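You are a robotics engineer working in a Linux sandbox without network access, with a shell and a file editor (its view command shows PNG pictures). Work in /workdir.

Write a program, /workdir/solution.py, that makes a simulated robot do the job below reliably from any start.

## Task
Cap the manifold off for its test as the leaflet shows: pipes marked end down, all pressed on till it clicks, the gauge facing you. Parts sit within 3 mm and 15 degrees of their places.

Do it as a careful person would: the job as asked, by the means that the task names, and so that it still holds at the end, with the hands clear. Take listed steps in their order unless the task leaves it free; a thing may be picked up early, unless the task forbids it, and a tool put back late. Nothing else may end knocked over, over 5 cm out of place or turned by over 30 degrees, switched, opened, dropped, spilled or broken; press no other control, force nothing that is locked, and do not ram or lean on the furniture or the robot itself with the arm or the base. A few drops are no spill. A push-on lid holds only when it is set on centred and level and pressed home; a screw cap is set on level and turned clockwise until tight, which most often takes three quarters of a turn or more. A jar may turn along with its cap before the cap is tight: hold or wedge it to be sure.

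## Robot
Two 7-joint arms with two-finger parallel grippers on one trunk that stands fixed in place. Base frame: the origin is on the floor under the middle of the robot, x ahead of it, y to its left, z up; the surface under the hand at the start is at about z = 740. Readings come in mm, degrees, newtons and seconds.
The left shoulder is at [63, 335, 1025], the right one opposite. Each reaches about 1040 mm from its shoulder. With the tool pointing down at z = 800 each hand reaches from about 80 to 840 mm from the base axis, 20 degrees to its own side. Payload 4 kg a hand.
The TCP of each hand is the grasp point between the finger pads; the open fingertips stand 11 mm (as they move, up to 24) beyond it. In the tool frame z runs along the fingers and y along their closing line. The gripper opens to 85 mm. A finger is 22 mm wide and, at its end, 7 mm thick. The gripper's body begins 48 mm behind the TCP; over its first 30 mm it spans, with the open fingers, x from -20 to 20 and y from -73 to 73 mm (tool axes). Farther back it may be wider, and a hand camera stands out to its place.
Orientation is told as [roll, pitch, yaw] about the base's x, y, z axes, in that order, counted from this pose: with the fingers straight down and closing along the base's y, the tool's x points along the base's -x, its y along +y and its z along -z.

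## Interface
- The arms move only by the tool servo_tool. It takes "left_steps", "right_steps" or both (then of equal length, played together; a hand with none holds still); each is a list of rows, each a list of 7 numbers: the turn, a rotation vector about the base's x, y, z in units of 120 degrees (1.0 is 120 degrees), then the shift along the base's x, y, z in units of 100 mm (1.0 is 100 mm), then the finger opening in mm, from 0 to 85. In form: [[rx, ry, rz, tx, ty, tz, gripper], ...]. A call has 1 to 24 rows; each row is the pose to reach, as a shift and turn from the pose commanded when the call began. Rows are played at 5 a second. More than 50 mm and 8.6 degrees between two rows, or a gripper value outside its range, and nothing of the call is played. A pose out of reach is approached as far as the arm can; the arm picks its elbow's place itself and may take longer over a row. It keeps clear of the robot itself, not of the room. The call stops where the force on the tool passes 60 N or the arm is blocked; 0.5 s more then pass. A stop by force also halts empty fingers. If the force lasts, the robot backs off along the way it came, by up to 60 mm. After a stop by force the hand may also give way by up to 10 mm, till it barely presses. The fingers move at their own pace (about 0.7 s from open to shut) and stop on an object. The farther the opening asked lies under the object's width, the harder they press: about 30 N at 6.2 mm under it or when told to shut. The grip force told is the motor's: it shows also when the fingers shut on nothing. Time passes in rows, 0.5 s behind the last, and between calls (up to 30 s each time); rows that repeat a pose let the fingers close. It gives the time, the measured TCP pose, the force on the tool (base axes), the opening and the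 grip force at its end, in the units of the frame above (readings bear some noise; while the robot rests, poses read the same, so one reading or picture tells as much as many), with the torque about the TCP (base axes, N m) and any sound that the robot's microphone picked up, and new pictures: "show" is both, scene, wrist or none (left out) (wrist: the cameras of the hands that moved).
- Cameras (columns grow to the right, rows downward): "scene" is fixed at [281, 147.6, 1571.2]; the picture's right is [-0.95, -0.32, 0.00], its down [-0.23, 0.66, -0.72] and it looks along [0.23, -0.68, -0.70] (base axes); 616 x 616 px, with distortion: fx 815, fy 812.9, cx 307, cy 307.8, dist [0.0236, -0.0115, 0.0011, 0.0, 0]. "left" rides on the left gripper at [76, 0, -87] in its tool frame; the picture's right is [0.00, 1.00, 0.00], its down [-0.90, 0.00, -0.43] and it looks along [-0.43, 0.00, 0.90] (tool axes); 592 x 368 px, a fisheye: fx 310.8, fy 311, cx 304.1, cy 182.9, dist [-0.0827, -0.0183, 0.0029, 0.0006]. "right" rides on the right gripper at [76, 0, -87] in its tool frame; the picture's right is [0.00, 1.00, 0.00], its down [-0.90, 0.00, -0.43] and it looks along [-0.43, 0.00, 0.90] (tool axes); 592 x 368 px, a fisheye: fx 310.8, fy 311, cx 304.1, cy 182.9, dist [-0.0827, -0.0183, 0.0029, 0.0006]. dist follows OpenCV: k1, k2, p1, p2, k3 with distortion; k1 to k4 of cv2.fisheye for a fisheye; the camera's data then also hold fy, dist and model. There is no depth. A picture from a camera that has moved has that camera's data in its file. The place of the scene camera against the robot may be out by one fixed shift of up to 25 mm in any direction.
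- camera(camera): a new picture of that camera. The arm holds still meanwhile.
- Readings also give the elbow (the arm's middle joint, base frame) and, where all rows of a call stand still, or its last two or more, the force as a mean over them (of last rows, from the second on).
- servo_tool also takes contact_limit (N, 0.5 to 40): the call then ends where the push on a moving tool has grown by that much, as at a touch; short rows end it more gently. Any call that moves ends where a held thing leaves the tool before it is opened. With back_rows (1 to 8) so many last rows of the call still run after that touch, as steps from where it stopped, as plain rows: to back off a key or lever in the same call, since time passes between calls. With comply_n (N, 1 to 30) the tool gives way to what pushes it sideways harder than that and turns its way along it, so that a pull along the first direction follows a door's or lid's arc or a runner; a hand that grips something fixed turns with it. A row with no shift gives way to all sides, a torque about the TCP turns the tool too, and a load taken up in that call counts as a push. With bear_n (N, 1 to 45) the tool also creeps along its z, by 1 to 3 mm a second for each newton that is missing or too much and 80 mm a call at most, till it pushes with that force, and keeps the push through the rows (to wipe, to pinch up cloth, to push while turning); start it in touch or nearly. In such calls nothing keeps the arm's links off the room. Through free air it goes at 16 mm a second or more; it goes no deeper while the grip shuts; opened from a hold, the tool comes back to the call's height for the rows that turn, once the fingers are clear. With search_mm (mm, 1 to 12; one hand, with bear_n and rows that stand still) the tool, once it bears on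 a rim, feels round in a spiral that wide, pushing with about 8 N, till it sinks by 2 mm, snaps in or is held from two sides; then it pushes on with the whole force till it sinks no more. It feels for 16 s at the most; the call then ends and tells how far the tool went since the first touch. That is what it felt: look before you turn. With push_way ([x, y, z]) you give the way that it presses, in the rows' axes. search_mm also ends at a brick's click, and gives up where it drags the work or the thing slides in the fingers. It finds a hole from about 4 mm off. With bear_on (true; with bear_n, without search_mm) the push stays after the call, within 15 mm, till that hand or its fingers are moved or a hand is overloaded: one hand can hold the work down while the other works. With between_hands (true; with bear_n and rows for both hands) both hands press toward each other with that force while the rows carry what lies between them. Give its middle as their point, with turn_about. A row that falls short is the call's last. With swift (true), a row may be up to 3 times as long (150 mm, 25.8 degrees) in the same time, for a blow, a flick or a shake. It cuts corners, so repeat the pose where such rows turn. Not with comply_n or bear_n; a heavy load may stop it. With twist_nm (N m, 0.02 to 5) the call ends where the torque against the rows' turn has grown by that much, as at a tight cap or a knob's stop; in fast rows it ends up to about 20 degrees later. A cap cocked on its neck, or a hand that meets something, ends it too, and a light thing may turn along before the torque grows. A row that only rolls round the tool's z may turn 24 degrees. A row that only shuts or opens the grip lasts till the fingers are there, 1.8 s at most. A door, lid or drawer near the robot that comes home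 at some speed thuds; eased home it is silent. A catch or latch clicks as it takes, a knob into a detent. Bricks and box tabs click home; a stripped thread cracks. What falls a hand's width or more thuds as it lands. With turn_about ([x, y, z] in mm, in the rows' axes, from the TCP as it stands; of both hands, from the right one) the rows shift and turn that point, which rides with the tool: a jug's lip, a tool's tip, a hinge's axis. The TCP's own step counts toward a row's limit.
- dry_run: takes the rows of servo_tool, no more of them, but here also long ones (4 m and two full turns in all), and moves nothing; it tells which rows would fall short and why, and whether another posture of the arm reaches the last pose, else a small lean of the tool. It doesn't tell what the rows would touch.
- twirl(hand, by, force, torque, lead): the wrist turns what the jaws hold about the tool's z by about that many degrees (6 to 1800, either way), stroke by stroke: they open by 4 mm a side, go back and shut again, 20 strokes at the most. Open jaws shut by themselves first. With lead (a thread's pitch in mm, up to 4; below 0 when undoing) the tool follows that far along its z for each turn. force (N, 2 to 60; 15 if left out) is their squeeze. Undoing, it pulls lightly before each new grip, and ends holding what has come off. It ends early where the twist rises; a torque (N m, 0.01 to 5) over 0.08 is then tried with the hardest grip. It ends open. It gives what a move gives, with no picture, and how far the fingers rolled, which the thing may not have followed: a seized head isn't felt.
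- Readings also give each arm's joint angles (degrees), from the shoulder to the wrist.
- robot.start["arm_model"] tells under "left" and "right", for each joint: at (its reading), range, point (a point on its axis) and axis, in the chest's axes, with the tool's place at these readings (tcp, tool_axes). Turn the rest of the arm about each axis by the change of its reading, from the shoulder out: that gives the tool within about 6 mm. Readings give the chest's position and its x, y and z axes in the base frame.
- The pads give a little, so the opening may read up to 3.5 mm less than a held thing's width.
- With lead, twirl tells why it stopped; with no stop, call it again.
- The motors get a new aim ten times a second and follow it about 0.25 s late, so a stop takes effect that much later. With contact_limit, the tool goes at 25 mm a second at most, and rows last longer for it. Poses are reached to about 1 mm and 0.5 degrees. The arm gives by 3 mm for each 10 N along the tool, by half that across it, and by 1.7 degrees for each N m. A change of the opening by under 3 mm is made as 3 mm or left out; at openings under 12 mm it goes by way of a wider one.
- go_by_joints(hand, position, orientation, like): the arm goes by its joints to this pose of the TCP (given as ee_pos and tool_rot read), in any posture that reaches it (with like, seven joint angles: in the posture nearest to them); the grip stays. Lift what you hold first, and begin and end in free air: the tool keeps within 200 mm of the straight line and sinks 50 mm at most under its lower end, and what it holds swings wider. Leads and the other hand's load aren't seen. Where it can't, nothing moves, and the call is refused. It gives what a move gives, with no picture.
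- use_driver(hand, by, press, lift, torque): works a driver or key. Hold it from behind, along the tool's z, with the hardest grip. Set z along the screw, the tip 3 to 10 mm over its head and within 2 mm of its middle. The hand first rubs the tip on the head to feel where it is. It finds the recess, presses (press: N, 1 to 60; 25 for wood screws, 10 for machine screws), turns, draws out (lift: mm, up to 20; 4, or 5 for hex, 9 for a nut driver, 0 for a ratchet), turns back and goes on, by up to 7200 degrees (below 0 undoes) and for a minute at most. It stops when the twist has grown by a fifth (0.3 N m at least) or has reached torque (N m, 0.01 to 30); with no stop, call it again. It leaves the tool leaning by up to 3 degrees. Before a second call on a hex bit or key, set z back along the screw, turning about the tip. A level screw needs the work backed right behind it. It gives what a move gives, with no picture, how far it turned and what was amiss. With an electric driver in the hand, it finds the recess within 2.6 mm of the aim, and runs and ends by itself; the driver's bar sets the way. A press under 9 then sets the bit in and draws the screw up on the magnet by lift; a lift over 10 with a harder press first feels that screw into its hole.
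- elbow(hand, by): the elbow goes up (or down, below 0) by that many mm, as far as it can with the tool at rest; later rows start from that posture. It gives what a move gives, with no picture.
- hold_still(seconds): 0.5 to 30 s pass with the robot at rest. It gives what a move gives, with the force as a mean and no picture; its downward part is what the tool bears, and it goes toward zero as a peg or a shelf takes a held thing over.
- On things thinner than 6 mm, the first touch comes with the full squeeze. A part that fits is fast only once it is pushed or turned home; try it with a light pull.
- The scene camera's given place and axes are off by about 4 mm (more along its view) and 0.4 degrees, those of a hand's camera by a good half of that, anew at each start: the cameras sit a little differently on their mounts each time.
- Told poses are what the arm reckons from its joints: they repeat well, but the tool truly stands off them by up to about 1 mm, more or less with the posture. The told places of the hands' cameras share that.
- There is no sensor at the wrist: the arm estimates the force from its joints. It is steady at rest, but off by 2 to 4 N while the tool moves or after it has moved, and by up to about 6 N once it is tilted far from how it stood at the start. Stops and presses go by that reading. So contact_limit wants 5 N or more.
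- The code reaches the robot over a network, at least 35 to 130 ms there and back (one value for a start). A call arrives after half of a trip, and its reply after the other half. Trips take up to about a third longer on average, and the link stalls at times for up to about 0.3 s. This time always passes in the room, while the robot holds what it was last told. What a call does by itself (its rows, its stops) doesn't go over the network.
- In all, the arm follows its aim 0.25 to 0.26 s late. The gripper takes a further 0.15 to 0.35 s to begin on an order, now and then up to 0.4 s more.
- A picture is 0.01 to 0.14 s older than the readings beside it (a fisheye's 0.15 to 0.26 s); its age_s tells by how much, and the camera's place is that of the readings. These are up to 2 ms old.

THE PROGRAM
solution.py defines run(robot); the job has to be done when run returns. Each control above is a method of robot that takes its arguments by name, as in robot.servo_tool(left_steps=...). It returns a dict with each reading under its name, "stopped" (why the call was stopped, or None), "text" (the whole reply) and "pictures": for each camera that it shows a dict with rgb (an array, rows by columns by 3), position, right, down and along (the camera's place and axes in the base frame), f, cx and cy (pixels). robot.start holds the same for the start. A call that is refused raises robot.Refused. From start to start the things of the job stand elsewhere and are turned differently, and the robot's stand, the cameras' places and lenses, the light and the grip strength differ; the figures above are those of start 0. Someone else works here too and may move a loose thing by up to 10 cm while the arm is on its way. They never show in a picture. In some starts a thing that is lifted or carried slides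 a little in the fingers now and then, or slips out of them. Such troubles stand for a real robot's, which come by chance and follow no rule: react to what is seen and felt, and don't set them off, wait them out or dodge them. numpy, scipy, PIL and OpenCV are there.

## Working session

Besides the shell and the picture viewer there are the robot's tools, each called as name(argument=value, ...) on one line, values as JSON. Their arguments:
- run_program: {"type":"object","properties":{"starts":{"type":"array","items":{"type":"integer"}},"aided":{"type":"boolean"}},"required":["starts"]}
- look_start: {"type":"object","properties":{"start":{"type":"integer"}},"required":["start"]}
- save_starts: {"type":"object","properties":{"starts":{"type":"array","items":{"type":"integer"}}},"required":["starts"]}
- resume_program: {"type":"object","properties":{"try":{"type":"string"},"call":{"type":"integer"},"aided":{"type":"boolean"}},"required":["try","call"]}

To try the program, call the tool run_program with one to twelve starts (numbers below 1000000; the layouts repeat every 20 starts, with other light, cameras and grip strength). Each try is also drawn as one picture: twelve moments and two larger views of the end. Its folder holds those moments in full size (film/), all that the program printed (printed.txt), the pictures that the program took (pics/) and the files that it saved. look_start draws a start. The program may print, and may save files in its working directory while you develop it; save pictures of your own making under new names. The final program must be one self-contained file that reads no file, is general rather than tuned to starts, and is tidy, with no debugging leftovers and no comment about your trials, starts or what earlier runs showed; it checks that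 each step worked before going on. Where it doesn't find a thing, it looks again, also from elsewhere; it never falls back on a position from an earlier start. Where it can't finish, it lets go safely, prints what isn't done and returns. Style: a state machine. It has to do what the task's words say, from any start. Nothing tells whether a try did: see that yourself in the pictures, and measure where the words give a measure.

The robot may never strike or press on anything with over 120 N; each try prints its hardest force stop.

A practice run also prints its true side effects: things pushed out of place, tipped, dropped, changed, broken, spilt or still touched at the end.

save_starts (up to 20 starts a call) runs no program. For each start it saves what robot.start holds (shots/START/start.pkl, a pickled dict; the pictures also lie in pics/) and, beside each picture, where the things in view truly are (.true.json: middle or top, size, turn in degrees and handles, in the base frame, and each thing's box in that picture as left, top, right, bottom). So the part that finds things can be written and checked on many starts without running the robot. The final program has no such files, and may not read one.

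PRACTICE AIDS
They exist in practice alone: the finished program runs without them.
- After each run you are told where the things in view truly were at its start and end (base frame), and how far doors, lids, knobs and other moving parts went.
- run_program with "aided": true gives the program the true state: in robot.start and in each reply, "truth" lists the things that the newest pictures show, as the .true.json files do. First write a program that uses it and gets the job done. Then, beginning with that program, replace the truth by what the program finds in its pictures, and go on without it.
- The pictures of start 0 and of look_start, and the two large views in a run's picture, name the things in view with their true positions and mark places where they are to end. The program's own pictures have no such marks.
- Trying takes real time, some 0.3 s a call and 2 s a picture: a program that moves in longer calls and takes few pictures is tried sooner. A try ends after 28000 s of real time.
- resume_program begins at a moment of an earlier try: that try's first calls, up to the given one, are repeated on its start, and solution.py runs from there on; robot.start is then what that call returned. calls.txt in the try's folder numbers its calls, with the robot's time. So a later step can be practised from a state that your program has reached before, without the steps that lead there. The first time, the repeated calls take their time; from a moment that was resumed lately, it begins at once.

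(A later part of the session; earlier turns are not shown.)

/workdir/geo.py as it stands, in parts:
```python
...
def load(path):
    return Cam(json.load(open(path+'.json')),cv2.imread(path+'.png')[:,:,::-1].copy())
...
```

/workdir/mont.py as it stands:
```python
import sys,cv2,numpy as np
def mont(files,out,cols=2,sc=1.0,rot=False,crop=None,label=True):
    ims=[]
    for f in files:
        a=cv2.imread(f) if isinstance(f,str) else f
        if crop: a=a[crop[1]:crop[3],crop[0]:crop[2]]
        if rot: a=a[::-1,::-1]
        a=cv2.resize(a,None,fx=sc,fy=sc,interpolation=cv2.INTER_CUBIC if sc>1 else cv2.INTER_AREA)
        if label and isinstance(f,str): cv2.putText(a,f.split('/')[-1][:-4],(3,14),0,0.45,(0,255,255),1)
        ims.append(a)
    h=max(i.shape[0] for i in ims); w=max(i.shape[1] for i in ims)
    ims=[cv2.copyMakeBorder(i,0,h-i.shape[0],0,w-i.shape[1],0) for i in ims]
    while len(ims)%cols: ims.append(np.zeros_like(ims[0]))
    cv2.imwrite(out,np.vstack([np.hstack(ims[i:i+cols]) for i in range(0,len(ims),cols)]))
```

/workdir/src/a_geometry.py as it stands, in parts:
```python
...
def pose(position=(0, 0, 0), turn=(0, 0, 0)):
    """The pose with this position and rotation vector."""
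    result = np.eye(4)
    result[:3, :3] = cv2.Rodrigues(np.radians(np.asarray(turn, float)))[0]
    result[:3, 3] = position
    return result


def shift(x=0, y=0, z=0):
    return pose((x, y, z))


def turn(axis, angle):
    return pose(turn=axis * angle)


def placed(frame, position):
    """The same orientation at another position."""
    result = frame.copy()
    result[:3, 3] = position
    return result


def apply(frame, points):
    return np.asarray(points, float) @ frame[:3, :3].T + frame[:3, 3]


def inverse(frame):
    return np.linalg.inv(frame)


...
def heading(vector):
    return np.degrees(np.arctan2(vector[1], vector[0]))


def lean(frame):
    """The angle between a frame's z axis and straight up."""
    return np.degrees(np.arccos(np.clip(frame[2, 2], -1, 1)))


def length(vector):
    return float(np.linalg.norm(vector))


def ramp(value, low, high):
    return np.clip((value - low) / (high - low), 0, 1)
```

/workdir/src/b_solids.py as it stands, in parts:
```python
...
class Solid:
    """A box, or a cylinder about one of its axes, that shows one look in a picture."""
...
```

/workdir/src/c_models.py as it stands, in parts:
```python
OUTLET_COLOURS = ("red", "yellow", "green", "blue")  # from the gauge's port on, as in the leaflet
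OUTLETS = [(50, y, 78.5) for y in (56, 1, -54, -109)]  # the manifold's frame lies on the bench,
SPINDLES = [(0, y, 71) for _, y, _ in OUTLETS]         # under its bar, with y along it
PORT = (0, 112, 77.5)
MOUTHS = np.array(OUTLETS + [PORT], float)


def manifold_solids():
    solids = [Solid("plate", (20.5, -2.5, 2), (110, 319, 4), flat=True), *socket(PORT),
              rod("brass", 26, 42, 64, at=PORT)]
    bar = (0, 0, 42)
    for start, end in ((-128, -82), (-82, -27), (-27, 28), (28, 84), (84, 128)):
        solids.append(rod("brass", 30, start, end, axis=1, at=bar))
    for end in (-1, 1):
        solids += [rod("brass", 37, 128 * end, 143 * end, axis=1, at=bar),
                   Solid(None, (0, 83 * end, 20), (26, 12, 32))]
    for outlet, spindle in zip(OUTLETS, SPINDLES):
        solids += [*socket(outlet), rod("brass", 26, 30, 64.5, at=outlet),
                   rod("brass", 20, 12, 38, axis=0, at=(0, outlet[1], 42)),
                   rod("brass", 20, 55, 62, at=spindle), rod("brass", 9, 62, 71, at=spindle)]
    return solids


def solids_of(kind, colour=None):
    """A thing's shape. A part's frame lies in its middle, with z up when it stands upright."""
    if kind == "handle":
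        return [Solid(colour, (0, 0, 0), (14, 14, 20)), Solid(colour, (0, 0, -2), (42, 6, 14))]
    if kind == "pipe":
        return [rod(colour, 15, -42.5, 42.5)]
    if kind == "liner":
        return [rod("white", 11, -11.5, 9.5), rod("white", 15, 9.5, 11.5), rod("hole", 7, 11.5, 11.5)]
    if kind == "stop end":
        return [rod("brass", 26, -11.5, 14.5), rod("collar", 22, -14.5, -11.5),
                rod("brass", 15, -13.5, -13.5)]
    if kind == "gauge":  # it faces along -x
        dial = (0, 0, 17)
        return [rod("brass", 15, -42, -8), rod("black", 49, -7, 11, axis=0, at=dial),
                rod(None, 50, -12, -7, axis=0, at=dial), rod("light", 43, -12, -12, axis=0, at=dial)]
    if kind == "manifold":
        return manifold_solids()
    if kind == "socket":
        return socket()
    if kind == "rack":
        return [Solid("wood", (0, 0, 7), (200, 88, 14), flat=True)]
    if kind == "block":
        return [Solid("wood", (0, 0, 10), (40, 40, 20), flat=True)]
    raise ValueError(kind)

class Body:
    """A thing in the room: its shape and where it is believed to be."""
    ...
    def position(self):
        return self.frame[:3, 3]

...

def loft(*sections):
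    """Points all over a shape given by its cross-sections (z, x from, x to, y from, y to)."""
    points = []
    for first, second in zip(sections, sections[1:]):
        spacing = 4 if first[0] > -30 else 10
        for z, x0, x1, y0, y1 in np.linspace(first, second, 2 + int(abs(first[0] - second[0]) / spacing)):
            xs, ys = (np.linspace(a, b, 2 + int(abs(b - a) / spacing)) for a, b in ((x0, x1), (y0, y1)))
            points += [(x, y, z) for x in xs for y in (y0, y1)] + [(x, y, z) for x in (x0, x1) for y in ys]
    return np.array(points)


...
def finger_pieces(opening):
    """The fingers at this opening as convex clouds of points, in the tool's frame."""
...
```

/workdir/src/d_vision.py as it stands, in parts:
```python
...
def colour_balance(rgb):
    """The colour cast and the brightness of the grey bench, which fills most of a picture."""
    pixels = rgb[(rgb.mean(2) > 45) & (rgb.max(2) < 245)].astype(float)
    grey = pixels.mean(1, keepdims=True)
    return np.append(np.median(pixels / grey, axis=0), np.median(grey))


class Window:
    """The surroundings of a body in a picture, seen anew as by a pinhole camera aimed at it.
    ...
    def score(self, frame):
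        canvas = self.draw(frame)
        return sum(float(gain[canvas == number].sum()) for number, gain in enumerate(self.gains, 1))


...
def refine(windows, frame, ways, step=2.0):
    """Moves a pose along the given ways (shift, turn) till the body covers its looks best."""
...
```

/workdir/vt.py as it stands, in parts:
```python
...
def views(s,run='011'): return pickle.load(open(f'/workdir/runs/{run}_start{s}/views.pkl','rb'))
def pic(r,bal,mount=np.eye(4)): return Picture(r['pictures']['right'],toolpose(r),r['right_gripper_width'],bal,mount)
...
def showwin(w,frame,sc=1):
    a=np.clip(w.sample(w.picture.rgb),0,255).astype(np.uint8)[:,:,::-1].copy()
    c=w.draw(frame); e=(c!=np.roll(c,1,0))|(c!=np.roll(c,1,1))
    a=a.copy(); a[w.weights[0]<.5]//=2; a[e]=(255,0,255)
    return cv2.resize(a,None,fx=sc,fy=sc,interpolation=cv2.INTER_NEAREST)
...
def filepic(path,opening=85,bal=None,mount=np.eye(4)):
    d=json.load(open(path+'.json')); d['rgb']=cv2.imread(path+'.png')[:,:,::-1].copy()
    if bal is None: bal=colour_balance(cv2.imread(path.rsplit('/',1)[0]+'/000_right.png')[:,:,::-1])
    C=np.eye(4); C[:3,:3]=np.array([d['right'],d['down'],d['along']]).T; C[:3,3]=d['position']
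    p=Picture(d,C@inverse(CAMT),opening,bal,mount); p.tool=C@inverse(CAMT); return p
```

View /workdir/v/a.png

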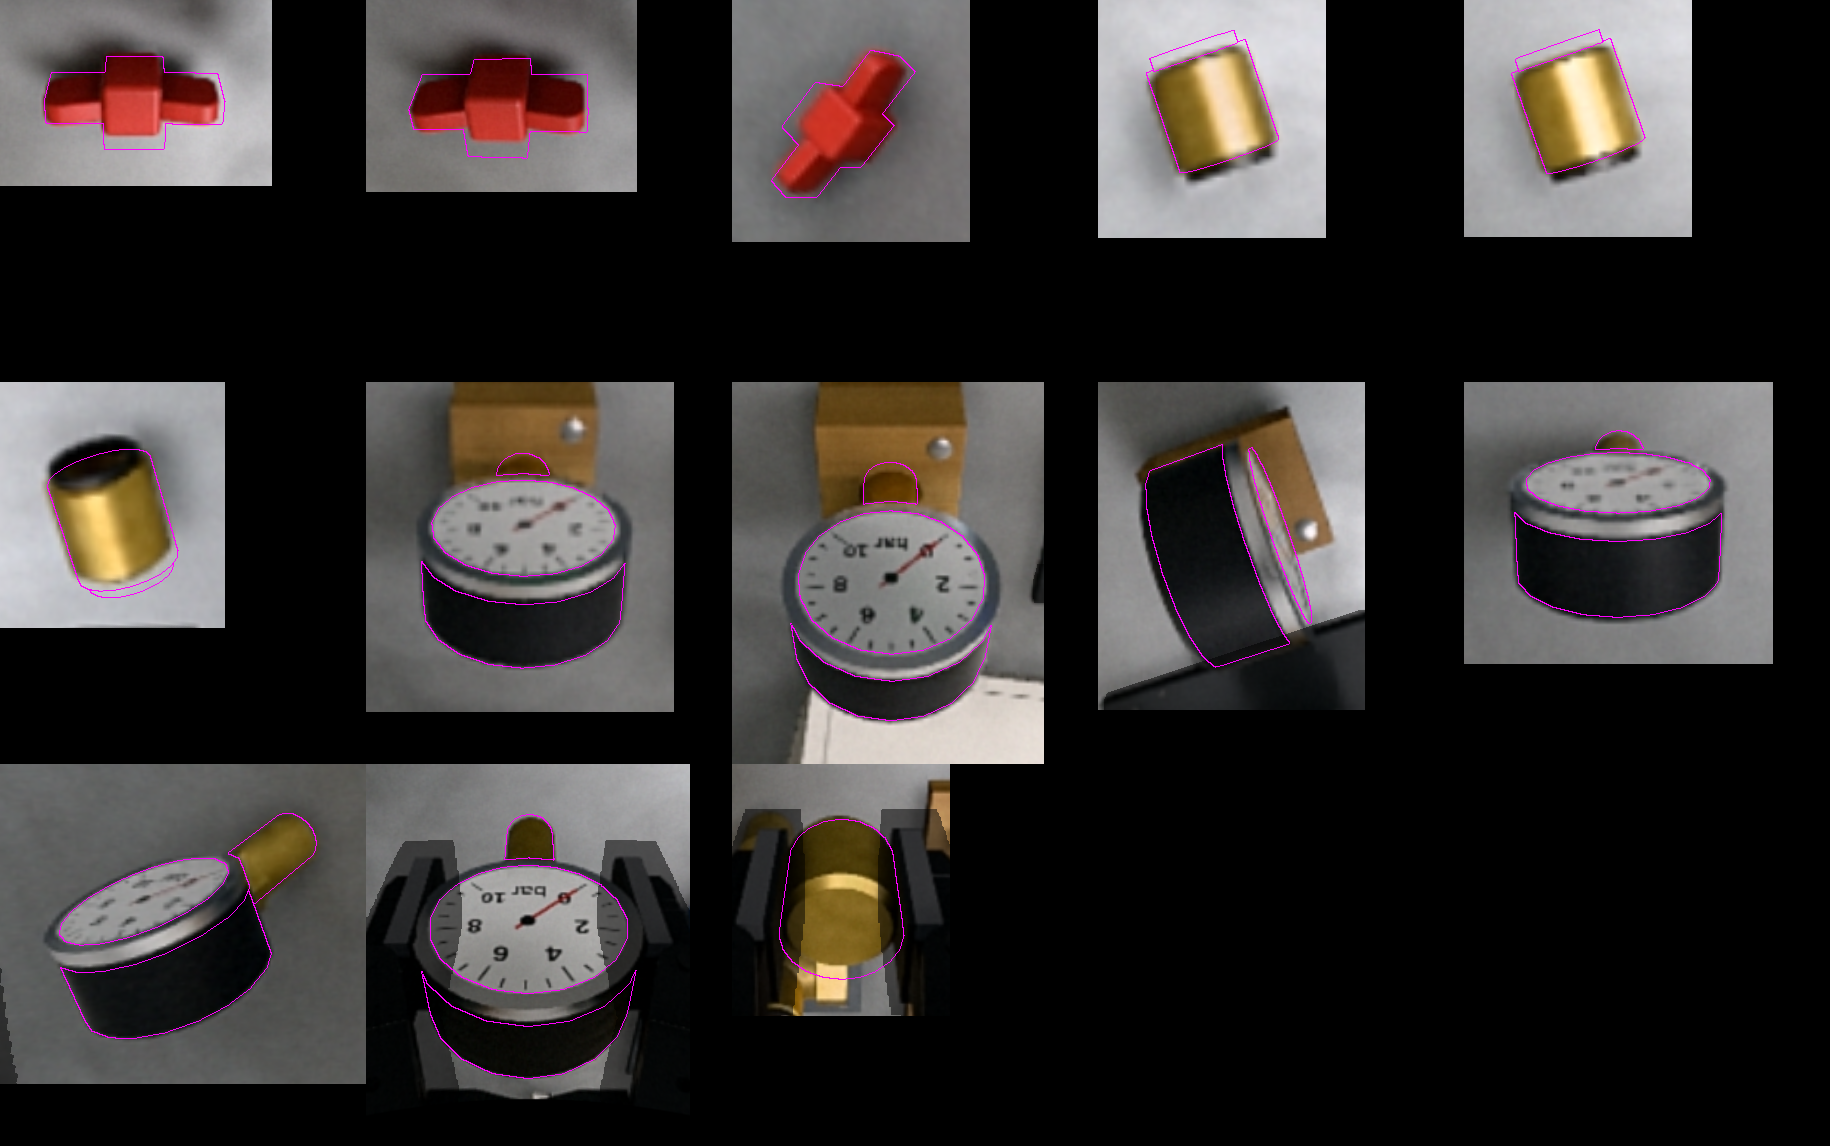

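```bash
cd /workdir && cat > t6.py <<'E'
from vt import *
from scipy.optimize import minimize
d='runs/010_start11/pics/'
M=pickle.load(open('mounts.pkl','rb'))
def fitdims(make,x0,cases,ways,name):
    x=np.array(x0,float)
    for it in range(4):
        for b,W in cases:
            b.solids=make(x,b); b.frame,_=refine(W,b.frame,ways,1)
        def f(x):
            t=0
            for b,W in cases:
                b.solids=make(x,b); t+=sum(w.score(b.frame) for w in W)
            return -t
        x=minimize(f,x,method='Powell',options=dict(xtol=.05,maxfev=500)).x
    print(name,x.round(2)); ims=[]
    for b,W in cases:
        b.solids=make(x,b); print('  ',b.position.round(1))
        ims+=[showwin(w,b.frame) for w in W]
    return ims
def case(b,pics,others=[]): return b,[Window(p,b,others,0.25,8) for p in pics]
hm=lambda x,b:[Solid(b.colour,(0,0,(x[1]-10)/2),(x[0],x[0],x[1]+10)),Solid(b.colour,(0,0,(x[4]+x[5])/2),(x[2],x[3],x[5]-x[4]))]
cases=[case(Body('handle','red',pose((361,-596,750),(0,0,-41))),[filepic(d+n+'_right') for n in ('031','033','006')])]
T=views(8); bal=colour_balance(T['s0']['pictures']['right']['rgb']); P={t:pic(T[t],bal,M[8]) for t in T}
cases.append(case(Body('handle','blue',pose((510,-682,750),(0,0,5))),[P[t] for t in ('s1','s4','g0','g1','m3')]))
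cases.append(case(Body('handle','yellow',pose((493,-621,750),(0,0,-2))),[P[t] for t in ('s1','s4','m1','g1','m2')]))
ims=fitdims(hm,[14,10,42,6,-4,9],cases,np.eye(6)[[0,1,2,5]],'handle')
sm=lambda x,b:[rod("brass",x[0],x[1],x[2]),rod("brass",x[3],x[2],14.5),rod("black",x[4],x[5],x[1])]
def se(f):
    b=Body('stop end',None,f); b.solids=sm([26,-12,12.5,23,22,-14.5],b); return b
cases=[case(se(pose((346,-431,753),(0,0,108))@turn(X,-90)),[filepic(d+n+'_right') for n in ('056','057','060')])]
ims+=fitdims(sm,[26,-12,12.5,23,22,-14.5],cases,np.eye(6),'stop')
cases=[case(se(shift(496,-406,754.5)),[P[t] for t in ('s2','s3','r0','r3','m3')]),case(se(shift(512,-461,754.5)),[P[t] for t in ('s2','s3','r0','r3')])]
ims+=fitdims(sm,[26,-12,12.5,23,22,-14.5],cases,np.eye(6)[:3],'stop')
mont(ims,'v/a.png',9)
E
python3 t6.py
```

```text
handle [13.29  8.86 39.88  6.24 -2.88  8.77]
   [ 361.8 -596.   750.5]
   [ 509.6 -681.8  750.1]
   [ 492.2 -621.   750.4]
stop [ 25.39 -12.28  12.6   21.41  23.12 -13.11]
   [ 345.  -429.8  752. ]
stop [ 26.   -11.46  12.2   22.11  21.76 -14.77]
   [ 495.4 -406.6  755.2]
   [ 512.2 -462.1  754. ]
```

View /workdir/v/a.png

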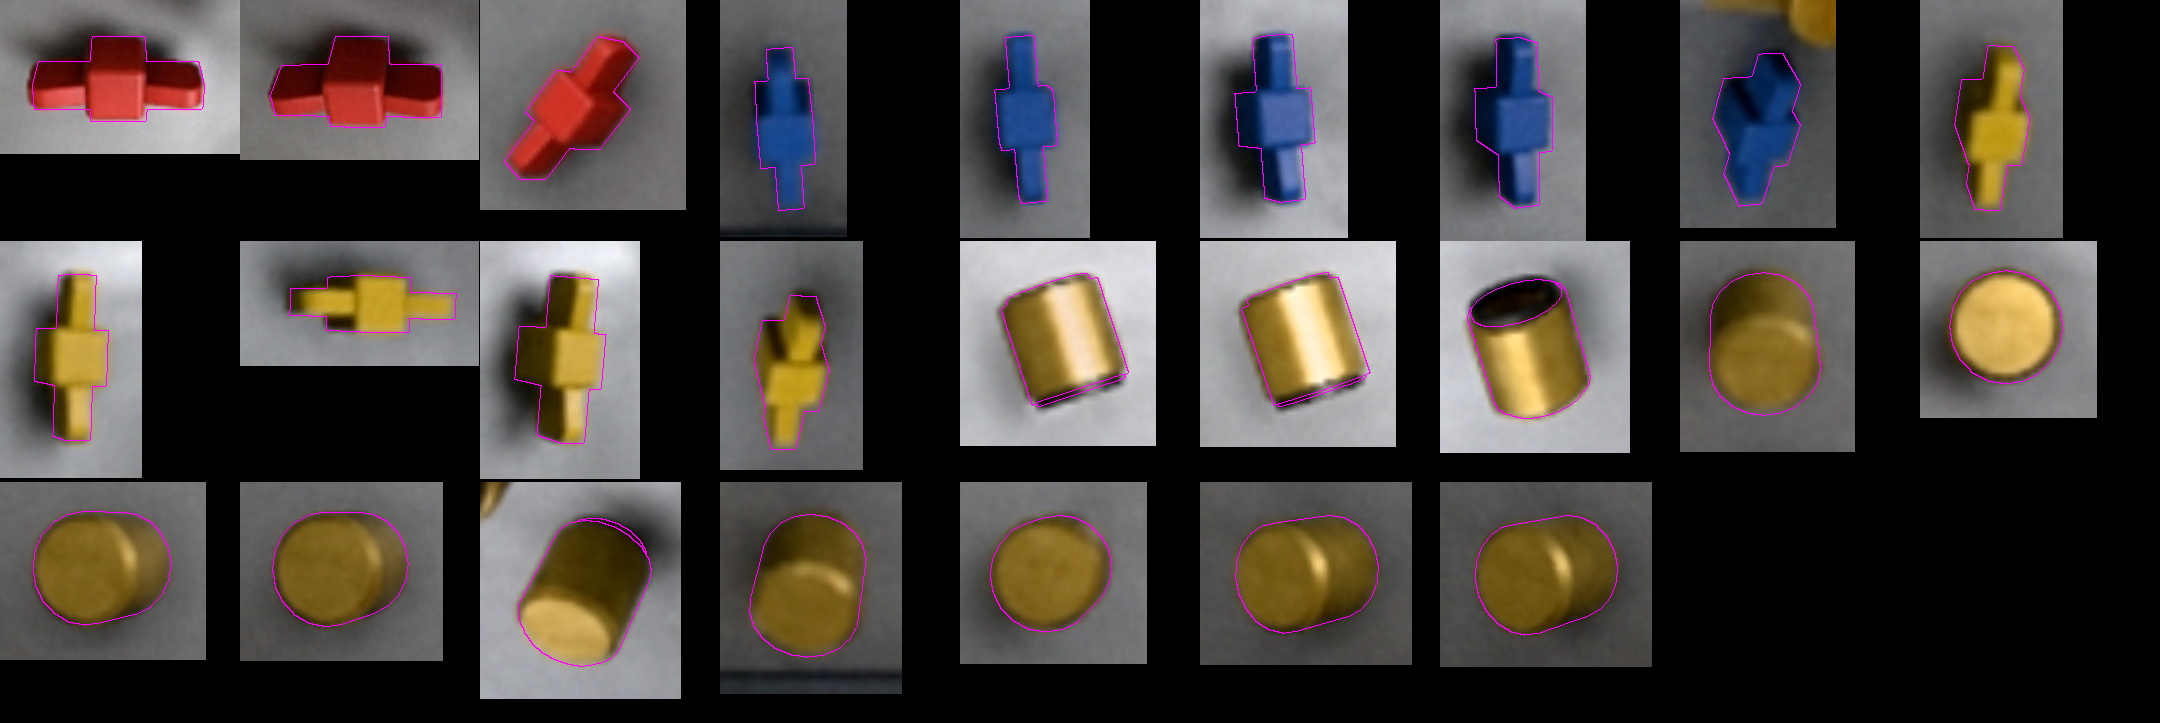

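```bash
cd /workdir
cat > src/b_solids.py <<'E'
# --------------------------------------------------------------------------------- shapes

class Solid:
    """A box, or a cylinder about one of its axes, that shows one look in a picture.

    A flat solid is one that things stand on or in, and that hides nothing.
    """

    def __init__(self, look, centre, size, axis=None, flat=False):
        self.look, self.axis, self.flat = look, axis, flat
        self.centre, self.half = np.array(centre, float), np.array(size, float) / 2
        if axis is None:
            unit = np.array([(x, y, z) for x in (-1, 0, 1) for y in (-1, 0, 1) for z in (-1, 1)])
        else:
            angles = np.linspace(0, 2 * np.pi, 20, endpoint=False)
            unit = np.array([(end, np.cos(a), np.sin(a)) for end in (-1, 1) for a in angles])
            unit = np.roll(unit, axis, axis=1)
        self.corners = self.centre + unit * self.half

    def distance(self, points):
        """The signed distance of each point from the surface."""
        offset = np.abs(points - self.centre)
        if self.axis is None:
            outside = offset - self.half
        else:
            along, one, other = np.roll([0, 1, 2], -self.axis)
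            radial = np.hypot(offset[:, one], offset[:, other]) - self.half[one]
            outside = np.column_stack([offset[:, along] - self.half[along], radial])
        return np.linalg.norm(np.maximum(outside, 0), axis=1) + np.minimum(outside.max(1), 0)


def rod(look, diameter, start, end, axis=2, at=(0, 0, 0)):
    """A cylinder that runs from start to end along an axis, through the point at."""
    centre, size = list(at), [diameter] * 3
    centre[axis], size[axis] = (start + end) / 2, abs(end - start)
    return Solid(look, centre, size, axis)


def socket(at=(0, 0, 0)):
    """The mouth of a push-fit socket; at is the middle of its top."""
    top = at[2]
    return [rod("brass", 26, top - 14, top - 2, at=at), rod("collar", 22, top - 2, top, at=at),
            rod("brass", 15.4, top - 0.9, top - 0.9, at=at)]


E
python3 - <<'E'
p='/workdir/src/c_models.py'; s=open(p).read()
a=s.index('def manifold_solids'); b=s.index('def loft')
s=s[:a]+'''def manifold_solids():
    bar = (0, 0, 42)
    joints = (-128, -82, -27, 28, 84, 128)
    solids = [rod("brass", 30, start, end, axis=1, at=bar) for start, end in zip(joints, joints[1:])]
    solids += [Solid("plate", (20.5, -2.5, 2), (110, 319, 4), flat=True),
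               rod("brass", 26, 42, 64, at=PORT), *socket(PORT)]
    for end in (-1, 1):
        solids += [rod("brass", 37, 128 * end, 143 * end, axis=1, at=bar),
                   Solid(None, (0, 83 * end, 20), (26, 12, 32))]
    for outlet, spindle in zip(OUTLETS, SPINDLES):
        solids += [*socket(outlet), rod("brass", 26, 30, 64.5, at=outlet),
                   rod("brass", 20, 12, 38, axis=0, at=(0, outlet[1], 42)),
                   rod("brass", 20, 55, 61, at=spindle), rod("brass", 9, 61, 71, at=spindle)]
    return solids


def solids_of(kind, colour):
    """A thing's shape. A part's frame lies in its middle, with z up when it stands upright."""
    if kind == "handle":
        return [Solid(colour, (0, 0, -0.25), (13.6, 13.6, 19.5)), Solid(colour, (0, 0, 3), (41, 6.2, 12))]
    if kind == "pipe":
        return [rod(colour, 15, -42.5, 42.5)]
    if kind == "liner":
        return [rod("white", 15, 9.5, 11.5), rod(None, 11, -11.5, 9.5), rod("hole", 7, 11.5, 11.5)]
    if kind == "stop end":
        return [rod("brass", 26, -12, 12.5), rod("brass", 22, 12.5, 14.5),
                rod("black", 22, -14.5, -12), rod(None, 15, -14.5, -14.5)]
    if kind == "gauge":  # it faces along -x
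        return [rod("black", 49, -7, 12, axis=0, at=DIAL), rod(None, 50, -12, -7, axis=0, at=DIAL),
                rod("light", 43, -12, -12, axis=0, at=DIAL), rod("brass", 15, -42, -8)]
    if kind == "manifold":
        return manifold_solids()
    if kind == "socket":
        return socket()
    if kind == "rack":
        return [Solid("wood", (0, 0, 7), (200, 88, 14), flat=True)]
    if kind == "block":
        return [Solid("wood", (0, 0, 10), (40, 40, 20), flat=True)]
    raise ValueError(kind)


def rests_of(kind):
    """The ways a thing can lie still, upright first, each at all the headings that differ."""
    def headings(tilt, span, step):
        return [turn(Z, angle) @ tilt for angle in np.arange(-span / 2, span / 2, step)]

    upright, inverted, lying = np.eye(4), turn(X, 180), turn(X, 90)
    if kind == "handle":
        return [headings(upright, 180, 15), headings(inverted, 180, 15), headings(lying, 360, 15)]
    if kind == "pipe":
        return [[upright], headings(lying, 180, 10)]
    if kind in ("liner", "stop end"):
        return [[upright], [inverted], headings(lying, 180, 15), headings(turn(X, -90), 180, 15)]
    if kind == "gauge":
        return [headings(tilt, 360, 15) for tilt in (upright, turn(Y, 90), turn(Y, -90), turn(X, 73), turn(X, -73))]
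    return [headings(upright, 360 if kind == "manifold" else 180, 10)]


class Body:
    """A thing in the room: its shape, and its frame if it is known where it is."""

    def __init__(self, kind, colour=None, frame=None):
        self.kind, self.colour, self.frame = kind, colour, frame
        self.solids = solids_of(kind, colour)
        self.corners = np.vstack([solid.corners for solid in self.solids])
        self.radius = np.linalg.norm(self.corners, axis=1).max()

    def __str__(self):
        return f"{self.colour} {self.kind}" if self.colour else self.kind

    @property
    def position(self):
        return self.frame[:3, 3]

    def bottom(self, frame):
        return apply(frame, self.corners)[:, 2].min()

    def top(self, frame):
        return apply(frame, self.corners)[:, 2].max()

    def distance(self, points, limit=30):
        """The least distance of the points from this body, up to a limit."""
        local = apply(inverse(self.frame), points)
        near = (local > self.corners.min(0) - limit) & (local < self.corners.max(0) + limit)
        local = local[near.all(1)]
        return min(limit, *(solid.distance(local).min() for solid in self.solids)) if len(local) else limit


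'''+s[b:]
s=s.replace("MOUTHS = np.array(OUTLETS + [PORT], float)\n","MOUTHS = np.array(OUTLETS + [PORT], float)\nDIAL = (0, 0, 17)  # in the gauge's frame\n")
open(p,'w').write(s)
E
cat > src/d_vision.py <<'E'
# --------------------------------------------------------------------------------- vision

HUES = {"red": (5, 14), "yellow": (51, 10), "green": (140, 40), "blue": (217, 30),
        "brass": (42, 30), "wood": (30, 10)}  # middle and spread
ALIKE = ({"brass", "yellow", "wood"}, {"black", "plate"}, {"white", "light"})  # easily confused
PLAIN = {"collar", "plate", "light", "hole"}  # looks that the bare bench has too


def alike(look, other):
    return look not in PLAIN and (look == other or any({look, other} <= group for group in ALIKE))


def colour_balance(rgb):
    """The colour cast and the brightness of the grey bench, which fills most of a picture."""
    pixels = rgb[(rgb.mean(2) > 45) & (rgb.max(2) < 245)].astype(float)
    grey = pixels.mean(1, keepdims=True)
    return np.median(pixels / grey, axis=0), np.median(grey)


def fill(canvas, spots, value=1):
    hull = cv2.convexHull((np.clip(spots, -8000, 8000) * 16).astype(np.int32))
    cv2.fillConvexPoly(canvas, hull, value, shift=4)


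def grown(mask, by):
    return cv2.dilate(mask.astype(np.uint8), np.ones((2 * int(by) + 1,) * 2, np.uint8)) > 0


class Picture:
    """A picture of the hand's fisheye camera, and what its pixels look like.

    mount is the camera's true pose in the frame of its told pose.
    """

    def __init__(self, data, tool, opening, balance, mount):
        axes = Rotation.from_matrix(np.array([data["right"], data["down"], data["along"]]).T)
        self.told = pose(data["position"], axes.as_rotvec(degrees=True))
        self.camera = self.told @ mount
        self.focal = np.array([data["f"], data["fy"]])
        self.centre = np.array([data["cx"], data["cy"]])
        self.distortion = np.array([*data["dist"][::-1], 1.0])
        cast, self.brightness = balance
        self.rgb = (data["rgb"] / cast).astype(np.float32)
        self.looks = {}
        rows, columns = np.indices(self.rgb.shape[:2])
        lens = np.hypot(columns - self.centre[0], rows - self.centre[1]) < 0.48 * self.rgb.shape[1]
        fingers = np.zeros(lens.shape, np.uint8)
        for piece in finger_pieces(round(opening)):
            fill(fingers, self.project(apply(tool, piece[piece[:, 2] > -72])))
        self.usable = (lens & ~grown(fingers, 6)).astype(np.float32)

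    @property
    def eye(self):
        return self.camera[:3, 3]

    def project(self, points):
        local = apply(inverse(self.camera), points)
        radius = np.hypot(local[..., 0], local[..., 1]) + 1e-9
        angle = np.minimum(np.arctan2(radius, local[..., 2]), 1.4)
        bent = angle * np.polyval(self.distortion, angle ** 2)
        return local[..., :2] * (bent / radius)[..., None] * self.focal + self.centre

    def ray(self, pixel):
        offset = (np.asarray(pixel) - self.centre) / self.focal
        angle = bent = length(offset) + 1e-9
        for _ in range(15):
            angle = bent / np.polyval(self.distortion, angle ** 2)
        return self.camera[:3, :3] @ [*(offset / bent * np.sin(angle)), np.cos(angle)]

    def point_at(self, ray, height):
        return self.eye + ray * (height - self.eye[2]) / min(ray[2], -1e-3)

    def shows(self, point):
        column, row = self.project(point).round().astype(int)
        return 0 <= row < self.usable.shape[0] and 0 <= column < self.usable.shape[1] and self.usable[row, column] > 0

    def look(self, name):
        """For each pixel, from 0 to 1, how well it agrees with this look."""
        if name not in self.looks:
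            self.looks[name] = self.classify(name).astype(np.float32)
        return self.looks[name]

    def classify(self, name):
        high, low = self.rgb.max(2), self.rgb.min(2)
        if name in HUES:
            middle, spread = HUES[name]
            hue = cv2.cvtColor(self.rgb, cv2.COLOR_RGB2HSV)[..., 0]
            tint = (high - low) / (0.3 * high + 0.7 * self.brightness)
            return ramp(np.abs((hue - middle + 180) % 360 - 180), 1.4 * spread, 0.6 * spread) * ramp(tint, 0.08, 0.5)
        if name == "black":
            return ramp(high / self.brightness, 0.55, 0.2)
        if name == "white":
            around = cv2.medianBlur(np.clip(low, 0, 255).astype(np.uint8), 61).astype(np.float32)
            return ramp((low - around) / np.maximum(1.5 * self.brightness - around, 30), 0.1, 0.9)
        return 1 - self.look({"collar": "brass", "plate": "brass", "light": "black", "hole": "white"}[name])

    def blobs(self, body, others, height):
        """Rays to the patches that have the body's look and size and belong to no known thing."""
        rays = []
        for look in {solid.look for solid in body.solids if solid is body.solids[0] or solid.look in HUES}:
            known = np.zeros(self.usable.shape, np.uint8)
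            for other in others:
                for solid in other.solids:
                    if alike(look, solid.look):
                        fill(known, self.project(apply(other.frame, solid.corners)))
            patches = (self.look(look) * self.usable > 0.5) & ~grown(known, 3)
            _, _, stats, middles = cv2.connectedComponentsWithStats(patches.astype(np.uint8))
            for pixels, middle in zip(stats[1:, cv2.CC_STAT_AREA], middles[1:]):
                ray = self.ray(middle)
                area = pixels * (length(self.point_at(ray, height) - self.eye) / self.focal[0]) ** 2
                if pixels > 15 and ray[2] < -0.45 and 0.06 < area / body.radius ** 2 < 7:
                    rays.append(ray)
        return rays


class Window:
    """The surroundings of a body in a picture, seen anew as by a pinhole camera aimed at it.

    Each pixel holds, for each look of the body, what is gained by covering it with that look.
    Pixels that other things hide, or could be mistaken in, count for nothing. What lies
    below floor is hidden in a holder.
    """

    def __init__(self, picture, body, frame, others, pixel=0.3, margin=10, floor=-np.inf):
        self.picture, self.body, self.pixel, self.floor = picture, body, pixel, floor
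        corners = apply(frame, body.corners)
        ahead = corners.mean(0) - picture.eye
        self.range = length(ahead)
        across = np.cross(picture.camera[:3, 1], ahead)
        axes = np.column_stack([across, np.cross(ahead, across), ahead])
        self.axes = axes / np.linalg.norm(axes, axis=0)
        self.focal, self.origin = self.range / pixel, np.zeros(2)
        spots = self.project(corners)
        self.origin = spots.min(0) - margin / pixel
        self.size = tuple(np.minimum(np.ptp(spots, axis=0) + 2 * margin / pixel, 900).astype(int)[::-1])
        grid = np.indices(self.size)[::-1].transpose(1, 2, 0)
        self.source = picture.project(picture.eye + self.ray(grid)).astype(np.float32)
        self.looks = sorted({solid.look for solid in body.solids} - {None})
        self.weights = [self.sample(picture.usable) * ~mask for mask in self.masks(others)]
        self.matches = [self.sample(picture.look(look)) for look in self.looks]
        self.gains = [(2 * match - (2 if look in PLAIN else 1)) * weight
                      for look, match, weight in zip(self.looks, self.matches, self.weights)]

    def sample(self, image):
        return cv2.remap(image, self.source, None, cv2.INTER_LINEAR)

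    def project(self, points):
        local = (points - self.picture.eye) @ self.axes
        return self.focal * local[..., :2] / np.maximum(local[..., 2:], 20) - self.origin

    def ray(self, spots):
        return np.append((spots + self.origin) / self.focal, np.ones_like(spots[..., :1]), -1) @ self.axes.T

    def masks(self, others):
        masks = [np.zeros(self.size, np.uint8) for _ in self.looks]
        for other in others:
            for solid in other.solids:
                nearer = length(apply(other.frame, solid.centre) - self.picture.eye) < self.range
                spots = self.project(apply(other.frame, solid.corners))
                for look, mask in zip(self.looks, masks):
                    if (nearer and not solid.flat) or alike(look, solid.look):
                        fill(mask, spots)
        return [grown(mask, 2 / self.pixel) for mask in masks]

    def draw(self, frame):
        """The body at this pose: each pixel holds its look's number, counted from 1."""
        canvas = np.zeros(self.size, np.uint8)
        eye = (self.picture.eye - frame[:3, 3]) @ frame[:3, :3]
        for solid in sorted(self.body.solids, key=lambda solid: (not solid.flat, -length(solid.centre - eye))):
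            corners = apply(frame, solid.corners)
            corners[:, 2] = np.maximum(corners[:, 2], self.floor)
            fill(canvas, self.project(corners), self.looks.index(solid.look) + 1 if solid.look else 255)
        return canvas

    def score(self, frame):
        canvas = self.draw(frame)
        return sum(float(gain[canvas == number].sum()) for number, gain in enumerate(self.gains, 1))

    def slide(self, frame):
        """The pose at the same height and orientation that scores best, and its score."""
        canvas = self.draw(frame)
        left, top, width, height = cv2.boundingRect(canvas)
        if not width:
            return frame, -np.inf
        stencil = canvas[top:top + height, left:left + width]
        scores = sum(cv2.matchTemplate(gain.astype(np.float32), (stencil == number).astype(np.float32), cv2.TM_CCORR)
                     for number, gain in enumerate(self.gains, 1))
        _, score, _, best = cv2.minMaxLoc(scores)
        spot = self.project(frame[:3, 3]) + best - (left, top)
        return placed(frame, self.picture.point_at(self.ray(spot), frame[2, 3])), score

    def tally(self, frame):
        """For each look: the pixels drawn, those in view, those that match and those that spill over."""
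        canvas = self.draw(frame)
        around = grown(canvas, 4 / self.pixel) & ~grown(canvas, 1 / self.pixel)
        rows = []
        for number, (look, match, weight) in enumerate(zip(self.looks, self.matches, self.weights), 1):
            drawn = canvas == number
            spill = (match * weight)[around].sum() if look in HUES or number == self.main_look else 0
            rows.append((drawn.sum(), weight[drawn].sum(), (match * weight)[drawn].sum(), spill))
        return np.array(rows, float)

    @property
    def main_look(self):
        return self.looks.index(self.body.solids[0].look) + 1


def agreement(windows, frame):
    """How much of the body is in view, and how well that agrees with it (both up to 1)."""
    drawn, seen, matched, spilt = sum(window.tally(frame) for window in windows).T
    telling = seen > 0.1 * seen.sum()
    if not telling.any():
        return 0.0, 0.0
    return seen.sum() / drawn.sum(), (matched[telling] / (seen + spilt)[telling]).min()


SHIFTS, TURNS = np.eye(6)[:3], 2 * np.eye(6)[3:]
ON_BENCH = [SHIFTS[0], SHIFTS[1], TURNS[2]]


def refine(windows, frame, ways, step=2.0):
    """Moves a pose along the given ways (shift, turn) till the body covers its looks best."""
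    ways = np.array(ways, float)

    def moved(amounts):
        change = amounts @ ways
        return placed(pose(turn=change[3:]) @ frame, frame[:3, 3] + change[:3])

    def total(amounts):
        return sum(window.score(moved(amounts)) for window in windows)

    amounts = np.zeros(len(ways))
    best = total(amounts)
    for _ in range(60):
        before = amounts
        for change in np.eye(len(ways)) * step:
            for trial in (amounts + change, amounts - change):
                score = total(trial)
                if score > best:
                    best, amounts = score, trial
                    break
        if amounts is before:
            step /= 2
            if step < windows[0].pixel / 3:
                break
    return moved(amounts), best


def calibrate(pictures, manifold):
    """The camera's mount and the manifold's frame that best explain the sockets in the pictures."""
    mouth, sightings = Body("socket"), []
    for picture in pictures:
        for place in MOUTHS:
            frame = manifold @ shift(*place)
            towards = frame[:3, 3] - picture.eye
            if picture.shows(frame[:3, 3]) and -towards[2] > 0.6 * length(towards):
                frame, _ = Window(picture, mouth, frame, [], 0.5, 8).slide(frame)
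                window = Window(picture, mouth, frame, [], 0.25, 4)
                frame, _ = refine([window], frame, SHIFTS[:2], step=1)
                seen, match = agreement([window], frame)
                if seen > 0.95 and match > 0.5:
                    sightings.append((picture.told, place, apply(inverse(picture.camera), frame[:3, 3])))

    def unpack(values):
        return pose(values[:3], values[3:6]), manifold @ pose(values[6:9], Z * values[9])

    def misses(values):
        mount, frame = unpack(values)
        rows = []
        for told, place, seen in sightings:
            expected = apply(inverse(told @ mount) @ frame, place)
            rows.append(seen * length(expected) / length(seen) - expected)
        return np.array(rows)

    def weighed(values):
        return np.concatenate([misses(values).ravel() / 0.25, values[:3] / 2, values[3:6] / 0.25])

    if len(sightings) < 2 * len(pictures):
        return None
    values = least_squares(weighed, np.zeros(10), loss="soft_l1").x
    return unpack(values) if np.median(np.linalg.norm(misses(values), axis=1)) < 0.8 else None


E
cat > src/e_world.py <<'E'
# ---------------------------------------------------------------------------------- world

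BENCH = 740  # roughly; measured once the manifold is found
HOLE_FLOOR = 6  # how far above the bench a part stands in the rack or the block
GOOD, POOR = 0.62, 0.35  # agreement between a body and a picture


class World:
    """What is known of the bench and the things on it."""

    def __init__(self):
        self.bench = BENCH
        self.manifold, self.rack, self.block = Body("manifold"), Body("rack"), Body("block")
        self.parts = [Body(kind, colour) for kind in ("handle", "pipe") for colour in OUTLET_COLOURS]
        self.parts += [Body(kind) for kind in ("liner", "stop end") for _ in OUTLETS] + [Body("gauge")]
        self.seated = []
        self.decoys = []  # (name, position) where something merely looked like a part

    def others(self, body=None):
        bodies = [self.manifold, self.rack, self.block, *self.parts]
        return [other for other in bodies if other is not body and other.frame is not None]

    def loose(self):
        return [part for part in self.parts if part not in self.seated]

    def support(self, point, body=None):
        """The height of whatever is there to stand on at this point."""
        height = self.bench
        for other in self.others(body):
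            local = apply(inverse(other.frame), point)
            for solid in other.solids:
                if solid.flat and (np.abs(local - solid.centre) < solid.half)[:2].all():
                    height = max(height, other.position[2] + 2 * solid.half[2])
        return height

    def resting(self, body, frame):
        """The same pose, raised or lowered till the body rests there."""
        level = self.support(frame[:3, 3], body)
        if lean(frame) < 10 and body.kind in ("pipe", "liner", "gauge"):
            level = min(level, self.bench + HOLE_FLOOR)
        return shift(z=level - body.bottom(frame)) @ frame

    def window(self, picture, body, frame, pixel=0.3, margin=10):
        floor = self.support(frame[:3, 3], body) if lean(frame) < 10 else -np.inf
        return Window(picture, body, frame, self.others(body), pixel, margin, floor)

    def guesses(self, picture, body, ray, rests):
        """For each way of resting, the pose near this ray that the picture favours."""
        def on_ray(frame):
            frame = self.resting(body, placed(frame, picture.point_at(ray, self.bench + 10)))
            return self.resting(body, placed(frame, picture.point_at(ray, frame[2, 3])))

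        pixel = np.clip(body.radius / 40, 0.7, 3)
        window = self.window(picture, body, on_ray(np.eye(4)), pixel, body.radius + 10)
        best = [max((window.slide(on_ray(frame)) for frame in headings), key=lambda found: found[1])
                for headings in rests]
        return [self.resting(body, frame) for frame, _ in sorted(best, key=lambda found: -found[1])]

    def seek(self, picture, body, fallen=False):
        """The pose where the picture shows this body best, or None."""
        rests = rests_of(body.kind) if fallen else rests_of(body.kind)[:1]
        best, best_match = None, GOOD
        for ray in picture.blobs(body, self.others(body), self.bench + 10):
            frame = self.guesses(picture, body, ray, rests)[0]
            if self.may_lie_at(body, frame[:3, 3]):
                window = self.window(picture, body, frame, np.clip(body.radius / 60, 0.5, 2), 8)
                frame, _ = refine([window], frame, ON_BENCH)
                seen, match = agreement([window], frame)
                if seen > 0.55 and match > best_match:
                    best, best_match = frame, match
        return best

    def may_lie_at(self, body, point):
        return all(name != str(body) or length((point - decoy)[:2]) > 20 for name, decoy in self.decoys)

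    def update(self, picture):
        """Forgets the loose parts that have left their places, and seeks those that are missing."""
        for part in self.loose():
            if part.frame is not None and picture.shows(part.position):
                seen, match = agreement([self.window(picture, part, part.frame, 0.7, 5)], part.frame)
                if seen > 0.7 and match < POOR:
                    part.frame = None
        absent = set()
        for body in [self.rack, *self.loose()]:
            if body.frame is None and str(body) not in absent:
                body.frame = self.seek(picture, body)
                if body.frame is None:
                    absent.add(str(body))

    def clearance(self, points, without=None):
        """The least distance of the points from the bench and the things on it."""
        return min(points[:, 2].min() - self.bench, *(body.distance(points) for body in self.others(without)))


E
python3 - <<'E'
p='/workdir/vt.py'; s=open(p).read()
s=s.replace("a=a.copy(); a[w.weights[0]<.5]//=2","a=a.copy(); a[w.weights[w.main_look-1]<.5]//=2")
open(p,'w').write(s)
E
cat > t7.py <<'E'
from vt import *
def truthlist(s):
    tr=json.load(open(f'shots/{s}/pics/000_scene.true.json')); return tr if isinstance(tr,list) else tr['things']
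for s in range(20):
    d=pickle.load(open(f'shots/{s}/start.pkl','rb')); bal=colour_balance(d['pictures']['right']['rgb'])
    p=pic(d,bal); W=World(); t=time.time()
    W.manifold.frame=W.seek(p,W.manifold); t1=time.time()
    f=W.manifold.frame
    msg='none' if f is None else f'{(f[:3,3]-(583,-544,740)).round(1)} {heading(f[:3,0]):.1f} {np.round(agreement([W.window(p,W.manifold,f,2,8)],f),2)}'
    if f is None: W.manifold.frame=shift(583,-544,740)
    W.update(p)
    TR=[np.array(t.get('middle') or t.get('centre')) for t in truthlist(s)]+[np.array([585,-765,788]),np.array([585,-310,740])]
    out=[]
    for b in [W.rack]+W.parts:
        if b.frame is None: out.append('-'); continue
        e=min(length((b.position-q)[:2]) for q in TR); out.append('%.0f'%e+('(%d,%d)'%tuple(b.position[:2]) if e>12 else ''))
    print(s,msg,'|',out[0],'|',*out[1:5],'|',*out[5:9],'|',*out[9:13],'|',*out[13:17],'|',out[17],'t %.1f %.1f'%(t1-t,time.time()-t1))
E
python3 t7.py
```

```text
0 [-6.3 -0.1  0. ] 0.0 [0.87 0.85] | - | 2 3 3 4 | - 184(579,-102) - - | 2 - - - | 3 3 3 2 | - t 0.5 2.0
1 [ 0.3 -0.8  0. ] 0.0 [0.87 0.86] | 4 | 1 2 2 1 | 3 - - - | 3 3 - - | 2 2 3 2 | - t 0.4 2.9
2 [ 0.7 -2.   0. ] 0.0 [0.97 0.88] | 4 | 3 3 4 2 | - - - - | - - - - | 2 4 3 2 | 356(970,-513) t 0.5 2.3
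3 [ 3.1 -2.5  0. ] 0.0 [0.98 0.88] | 4 | 4 4 5 4 | 3 149(568,-137) - 3 | 3 4 4 - | 5 4 4 4 | 358(1003,-445) t 0.5 3.1
4 [-0.2  1.   0. ] 0.0 [0.78 0.87] | - | 2 1 2 2 | - - - - | 7 10 8 - | 3 3 2 1 | 283(194,-307) t 0.4 2.4
5 [-3.9  0.1  0. ] 0.0 [0.96 0.88] | 2 | 5 4 584(657,297) 4 | 4 204(601,-82) - - | 4 4 3 4 | 3 3 3 3 | 367(513,80) t 0.9 4.1
6 [-0.2  0.1  0. ] 0.0 [1.   0.87] | 2 | 1 1 0 1 | 327(487,40) 160(576,-127) - - | 2 2 - - | 0 0 1 1 | - t 0.6 3.4
7 [-4.2  2.2  0. ] 0.0 [0.6  0.87] | 3 | 2 2 1 2 | 3 173(482,-114) 4 7 | 4 - - - | 2 2 2 223(510,-62) | 286(146,-614) t 0.5 2.5
8 [ 0.9 -2.1  0. ] 0.0 [0.96 0.87] | 1 | 2 3 4 3 | 2 157(589,-130) - - | 2 2 2 1 | 2 2 3 2 | - t 0.5 3.6
9 [-2.8 -1.   0. ] 0.0 [0.97 0.88] | 3 | 4 3 4 4 | 3 143(576,-144) - 2 | 3 3 3 3 | 2 2 3 3 | - t 0.5 3.8
10 [-0.7 -1.5  0. ] 0.0 [0.98 0.87] | 1 | 2 2 2 2 | 4 154(590,-133) - - | 4 4 4 4 | 3 2 2 3 | - t 0.5 3.8
11 [0.9 0.6 0. ] 0.0 [0.8  0.85] | 3 | 1 0 0 0 | 288(475,0) 172(560,-113) 7 - | 1 1 1 1 | 2 2 1 1 | 264(195,-303) t 0.6 3.1
12 [-4.3  0.1  0. ] 0.0 [0.96 0.87] | 3 | 3 3 3 4 | 5 154(581,-133) - - | 5 5 6 - | 4 4 4 4 | - t 0.3 3.5
13 [-0.7 -1.5  0. ] 0.0 [1.   0.83] | 2 | 5 3 4 4 | 3 166(556,-120) - - | 3 2 - - | 2 2 2 2 | - t 0.5 2.4
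14 [0.5 2.1 0. ] 0.0 [0.94 0.88] | 4 | 2 2 3 2 | 1 204(604,-82) - - | 2 2 2 2 | 3 3 2 3 | - t 0.7 4.4
15 [-3.6  0.6  0. ] 0.0 [1.   0.86] | 1 | 3 3 4 3 | 3 183(592,-104) - 3 | 3 3 - - | 2 2 2 2 | - t 0.5 2.9
16 [0.1 0.7 0. ] 0.0 [0.94 0.89] | 4 | 1 2 1 1 | 4 183(592,-103) - - | 1 1 1 - | 3 2 2 2 | - t 0.8 4.0
17 [ 1.9 -0.2  0. ] 0.0 [0.9  0.86] | 4 | 4 4 3 4 | 5 198(597,-88) - - | 2 2 - - | 3 3 3 3 | - t 0.6 2.7
18 [ 1.1 -0.5  0. ] 0.0 [0.84 0.88] | 5 | 3 3 3 2 | 4 - - 25(630,-269) | 2 2 3 - | 2 2 3 4 | - t 0.4 3.3
19 [ 2.6 -1.9  0. ] 0.0 [0.95 0.87] | 5 | 2 2 2 1 | 4 166(592,-120) - 4 | 3 4 3 - | 3 2 3 3 | 320(982,-328) t 0.7 4.2
```

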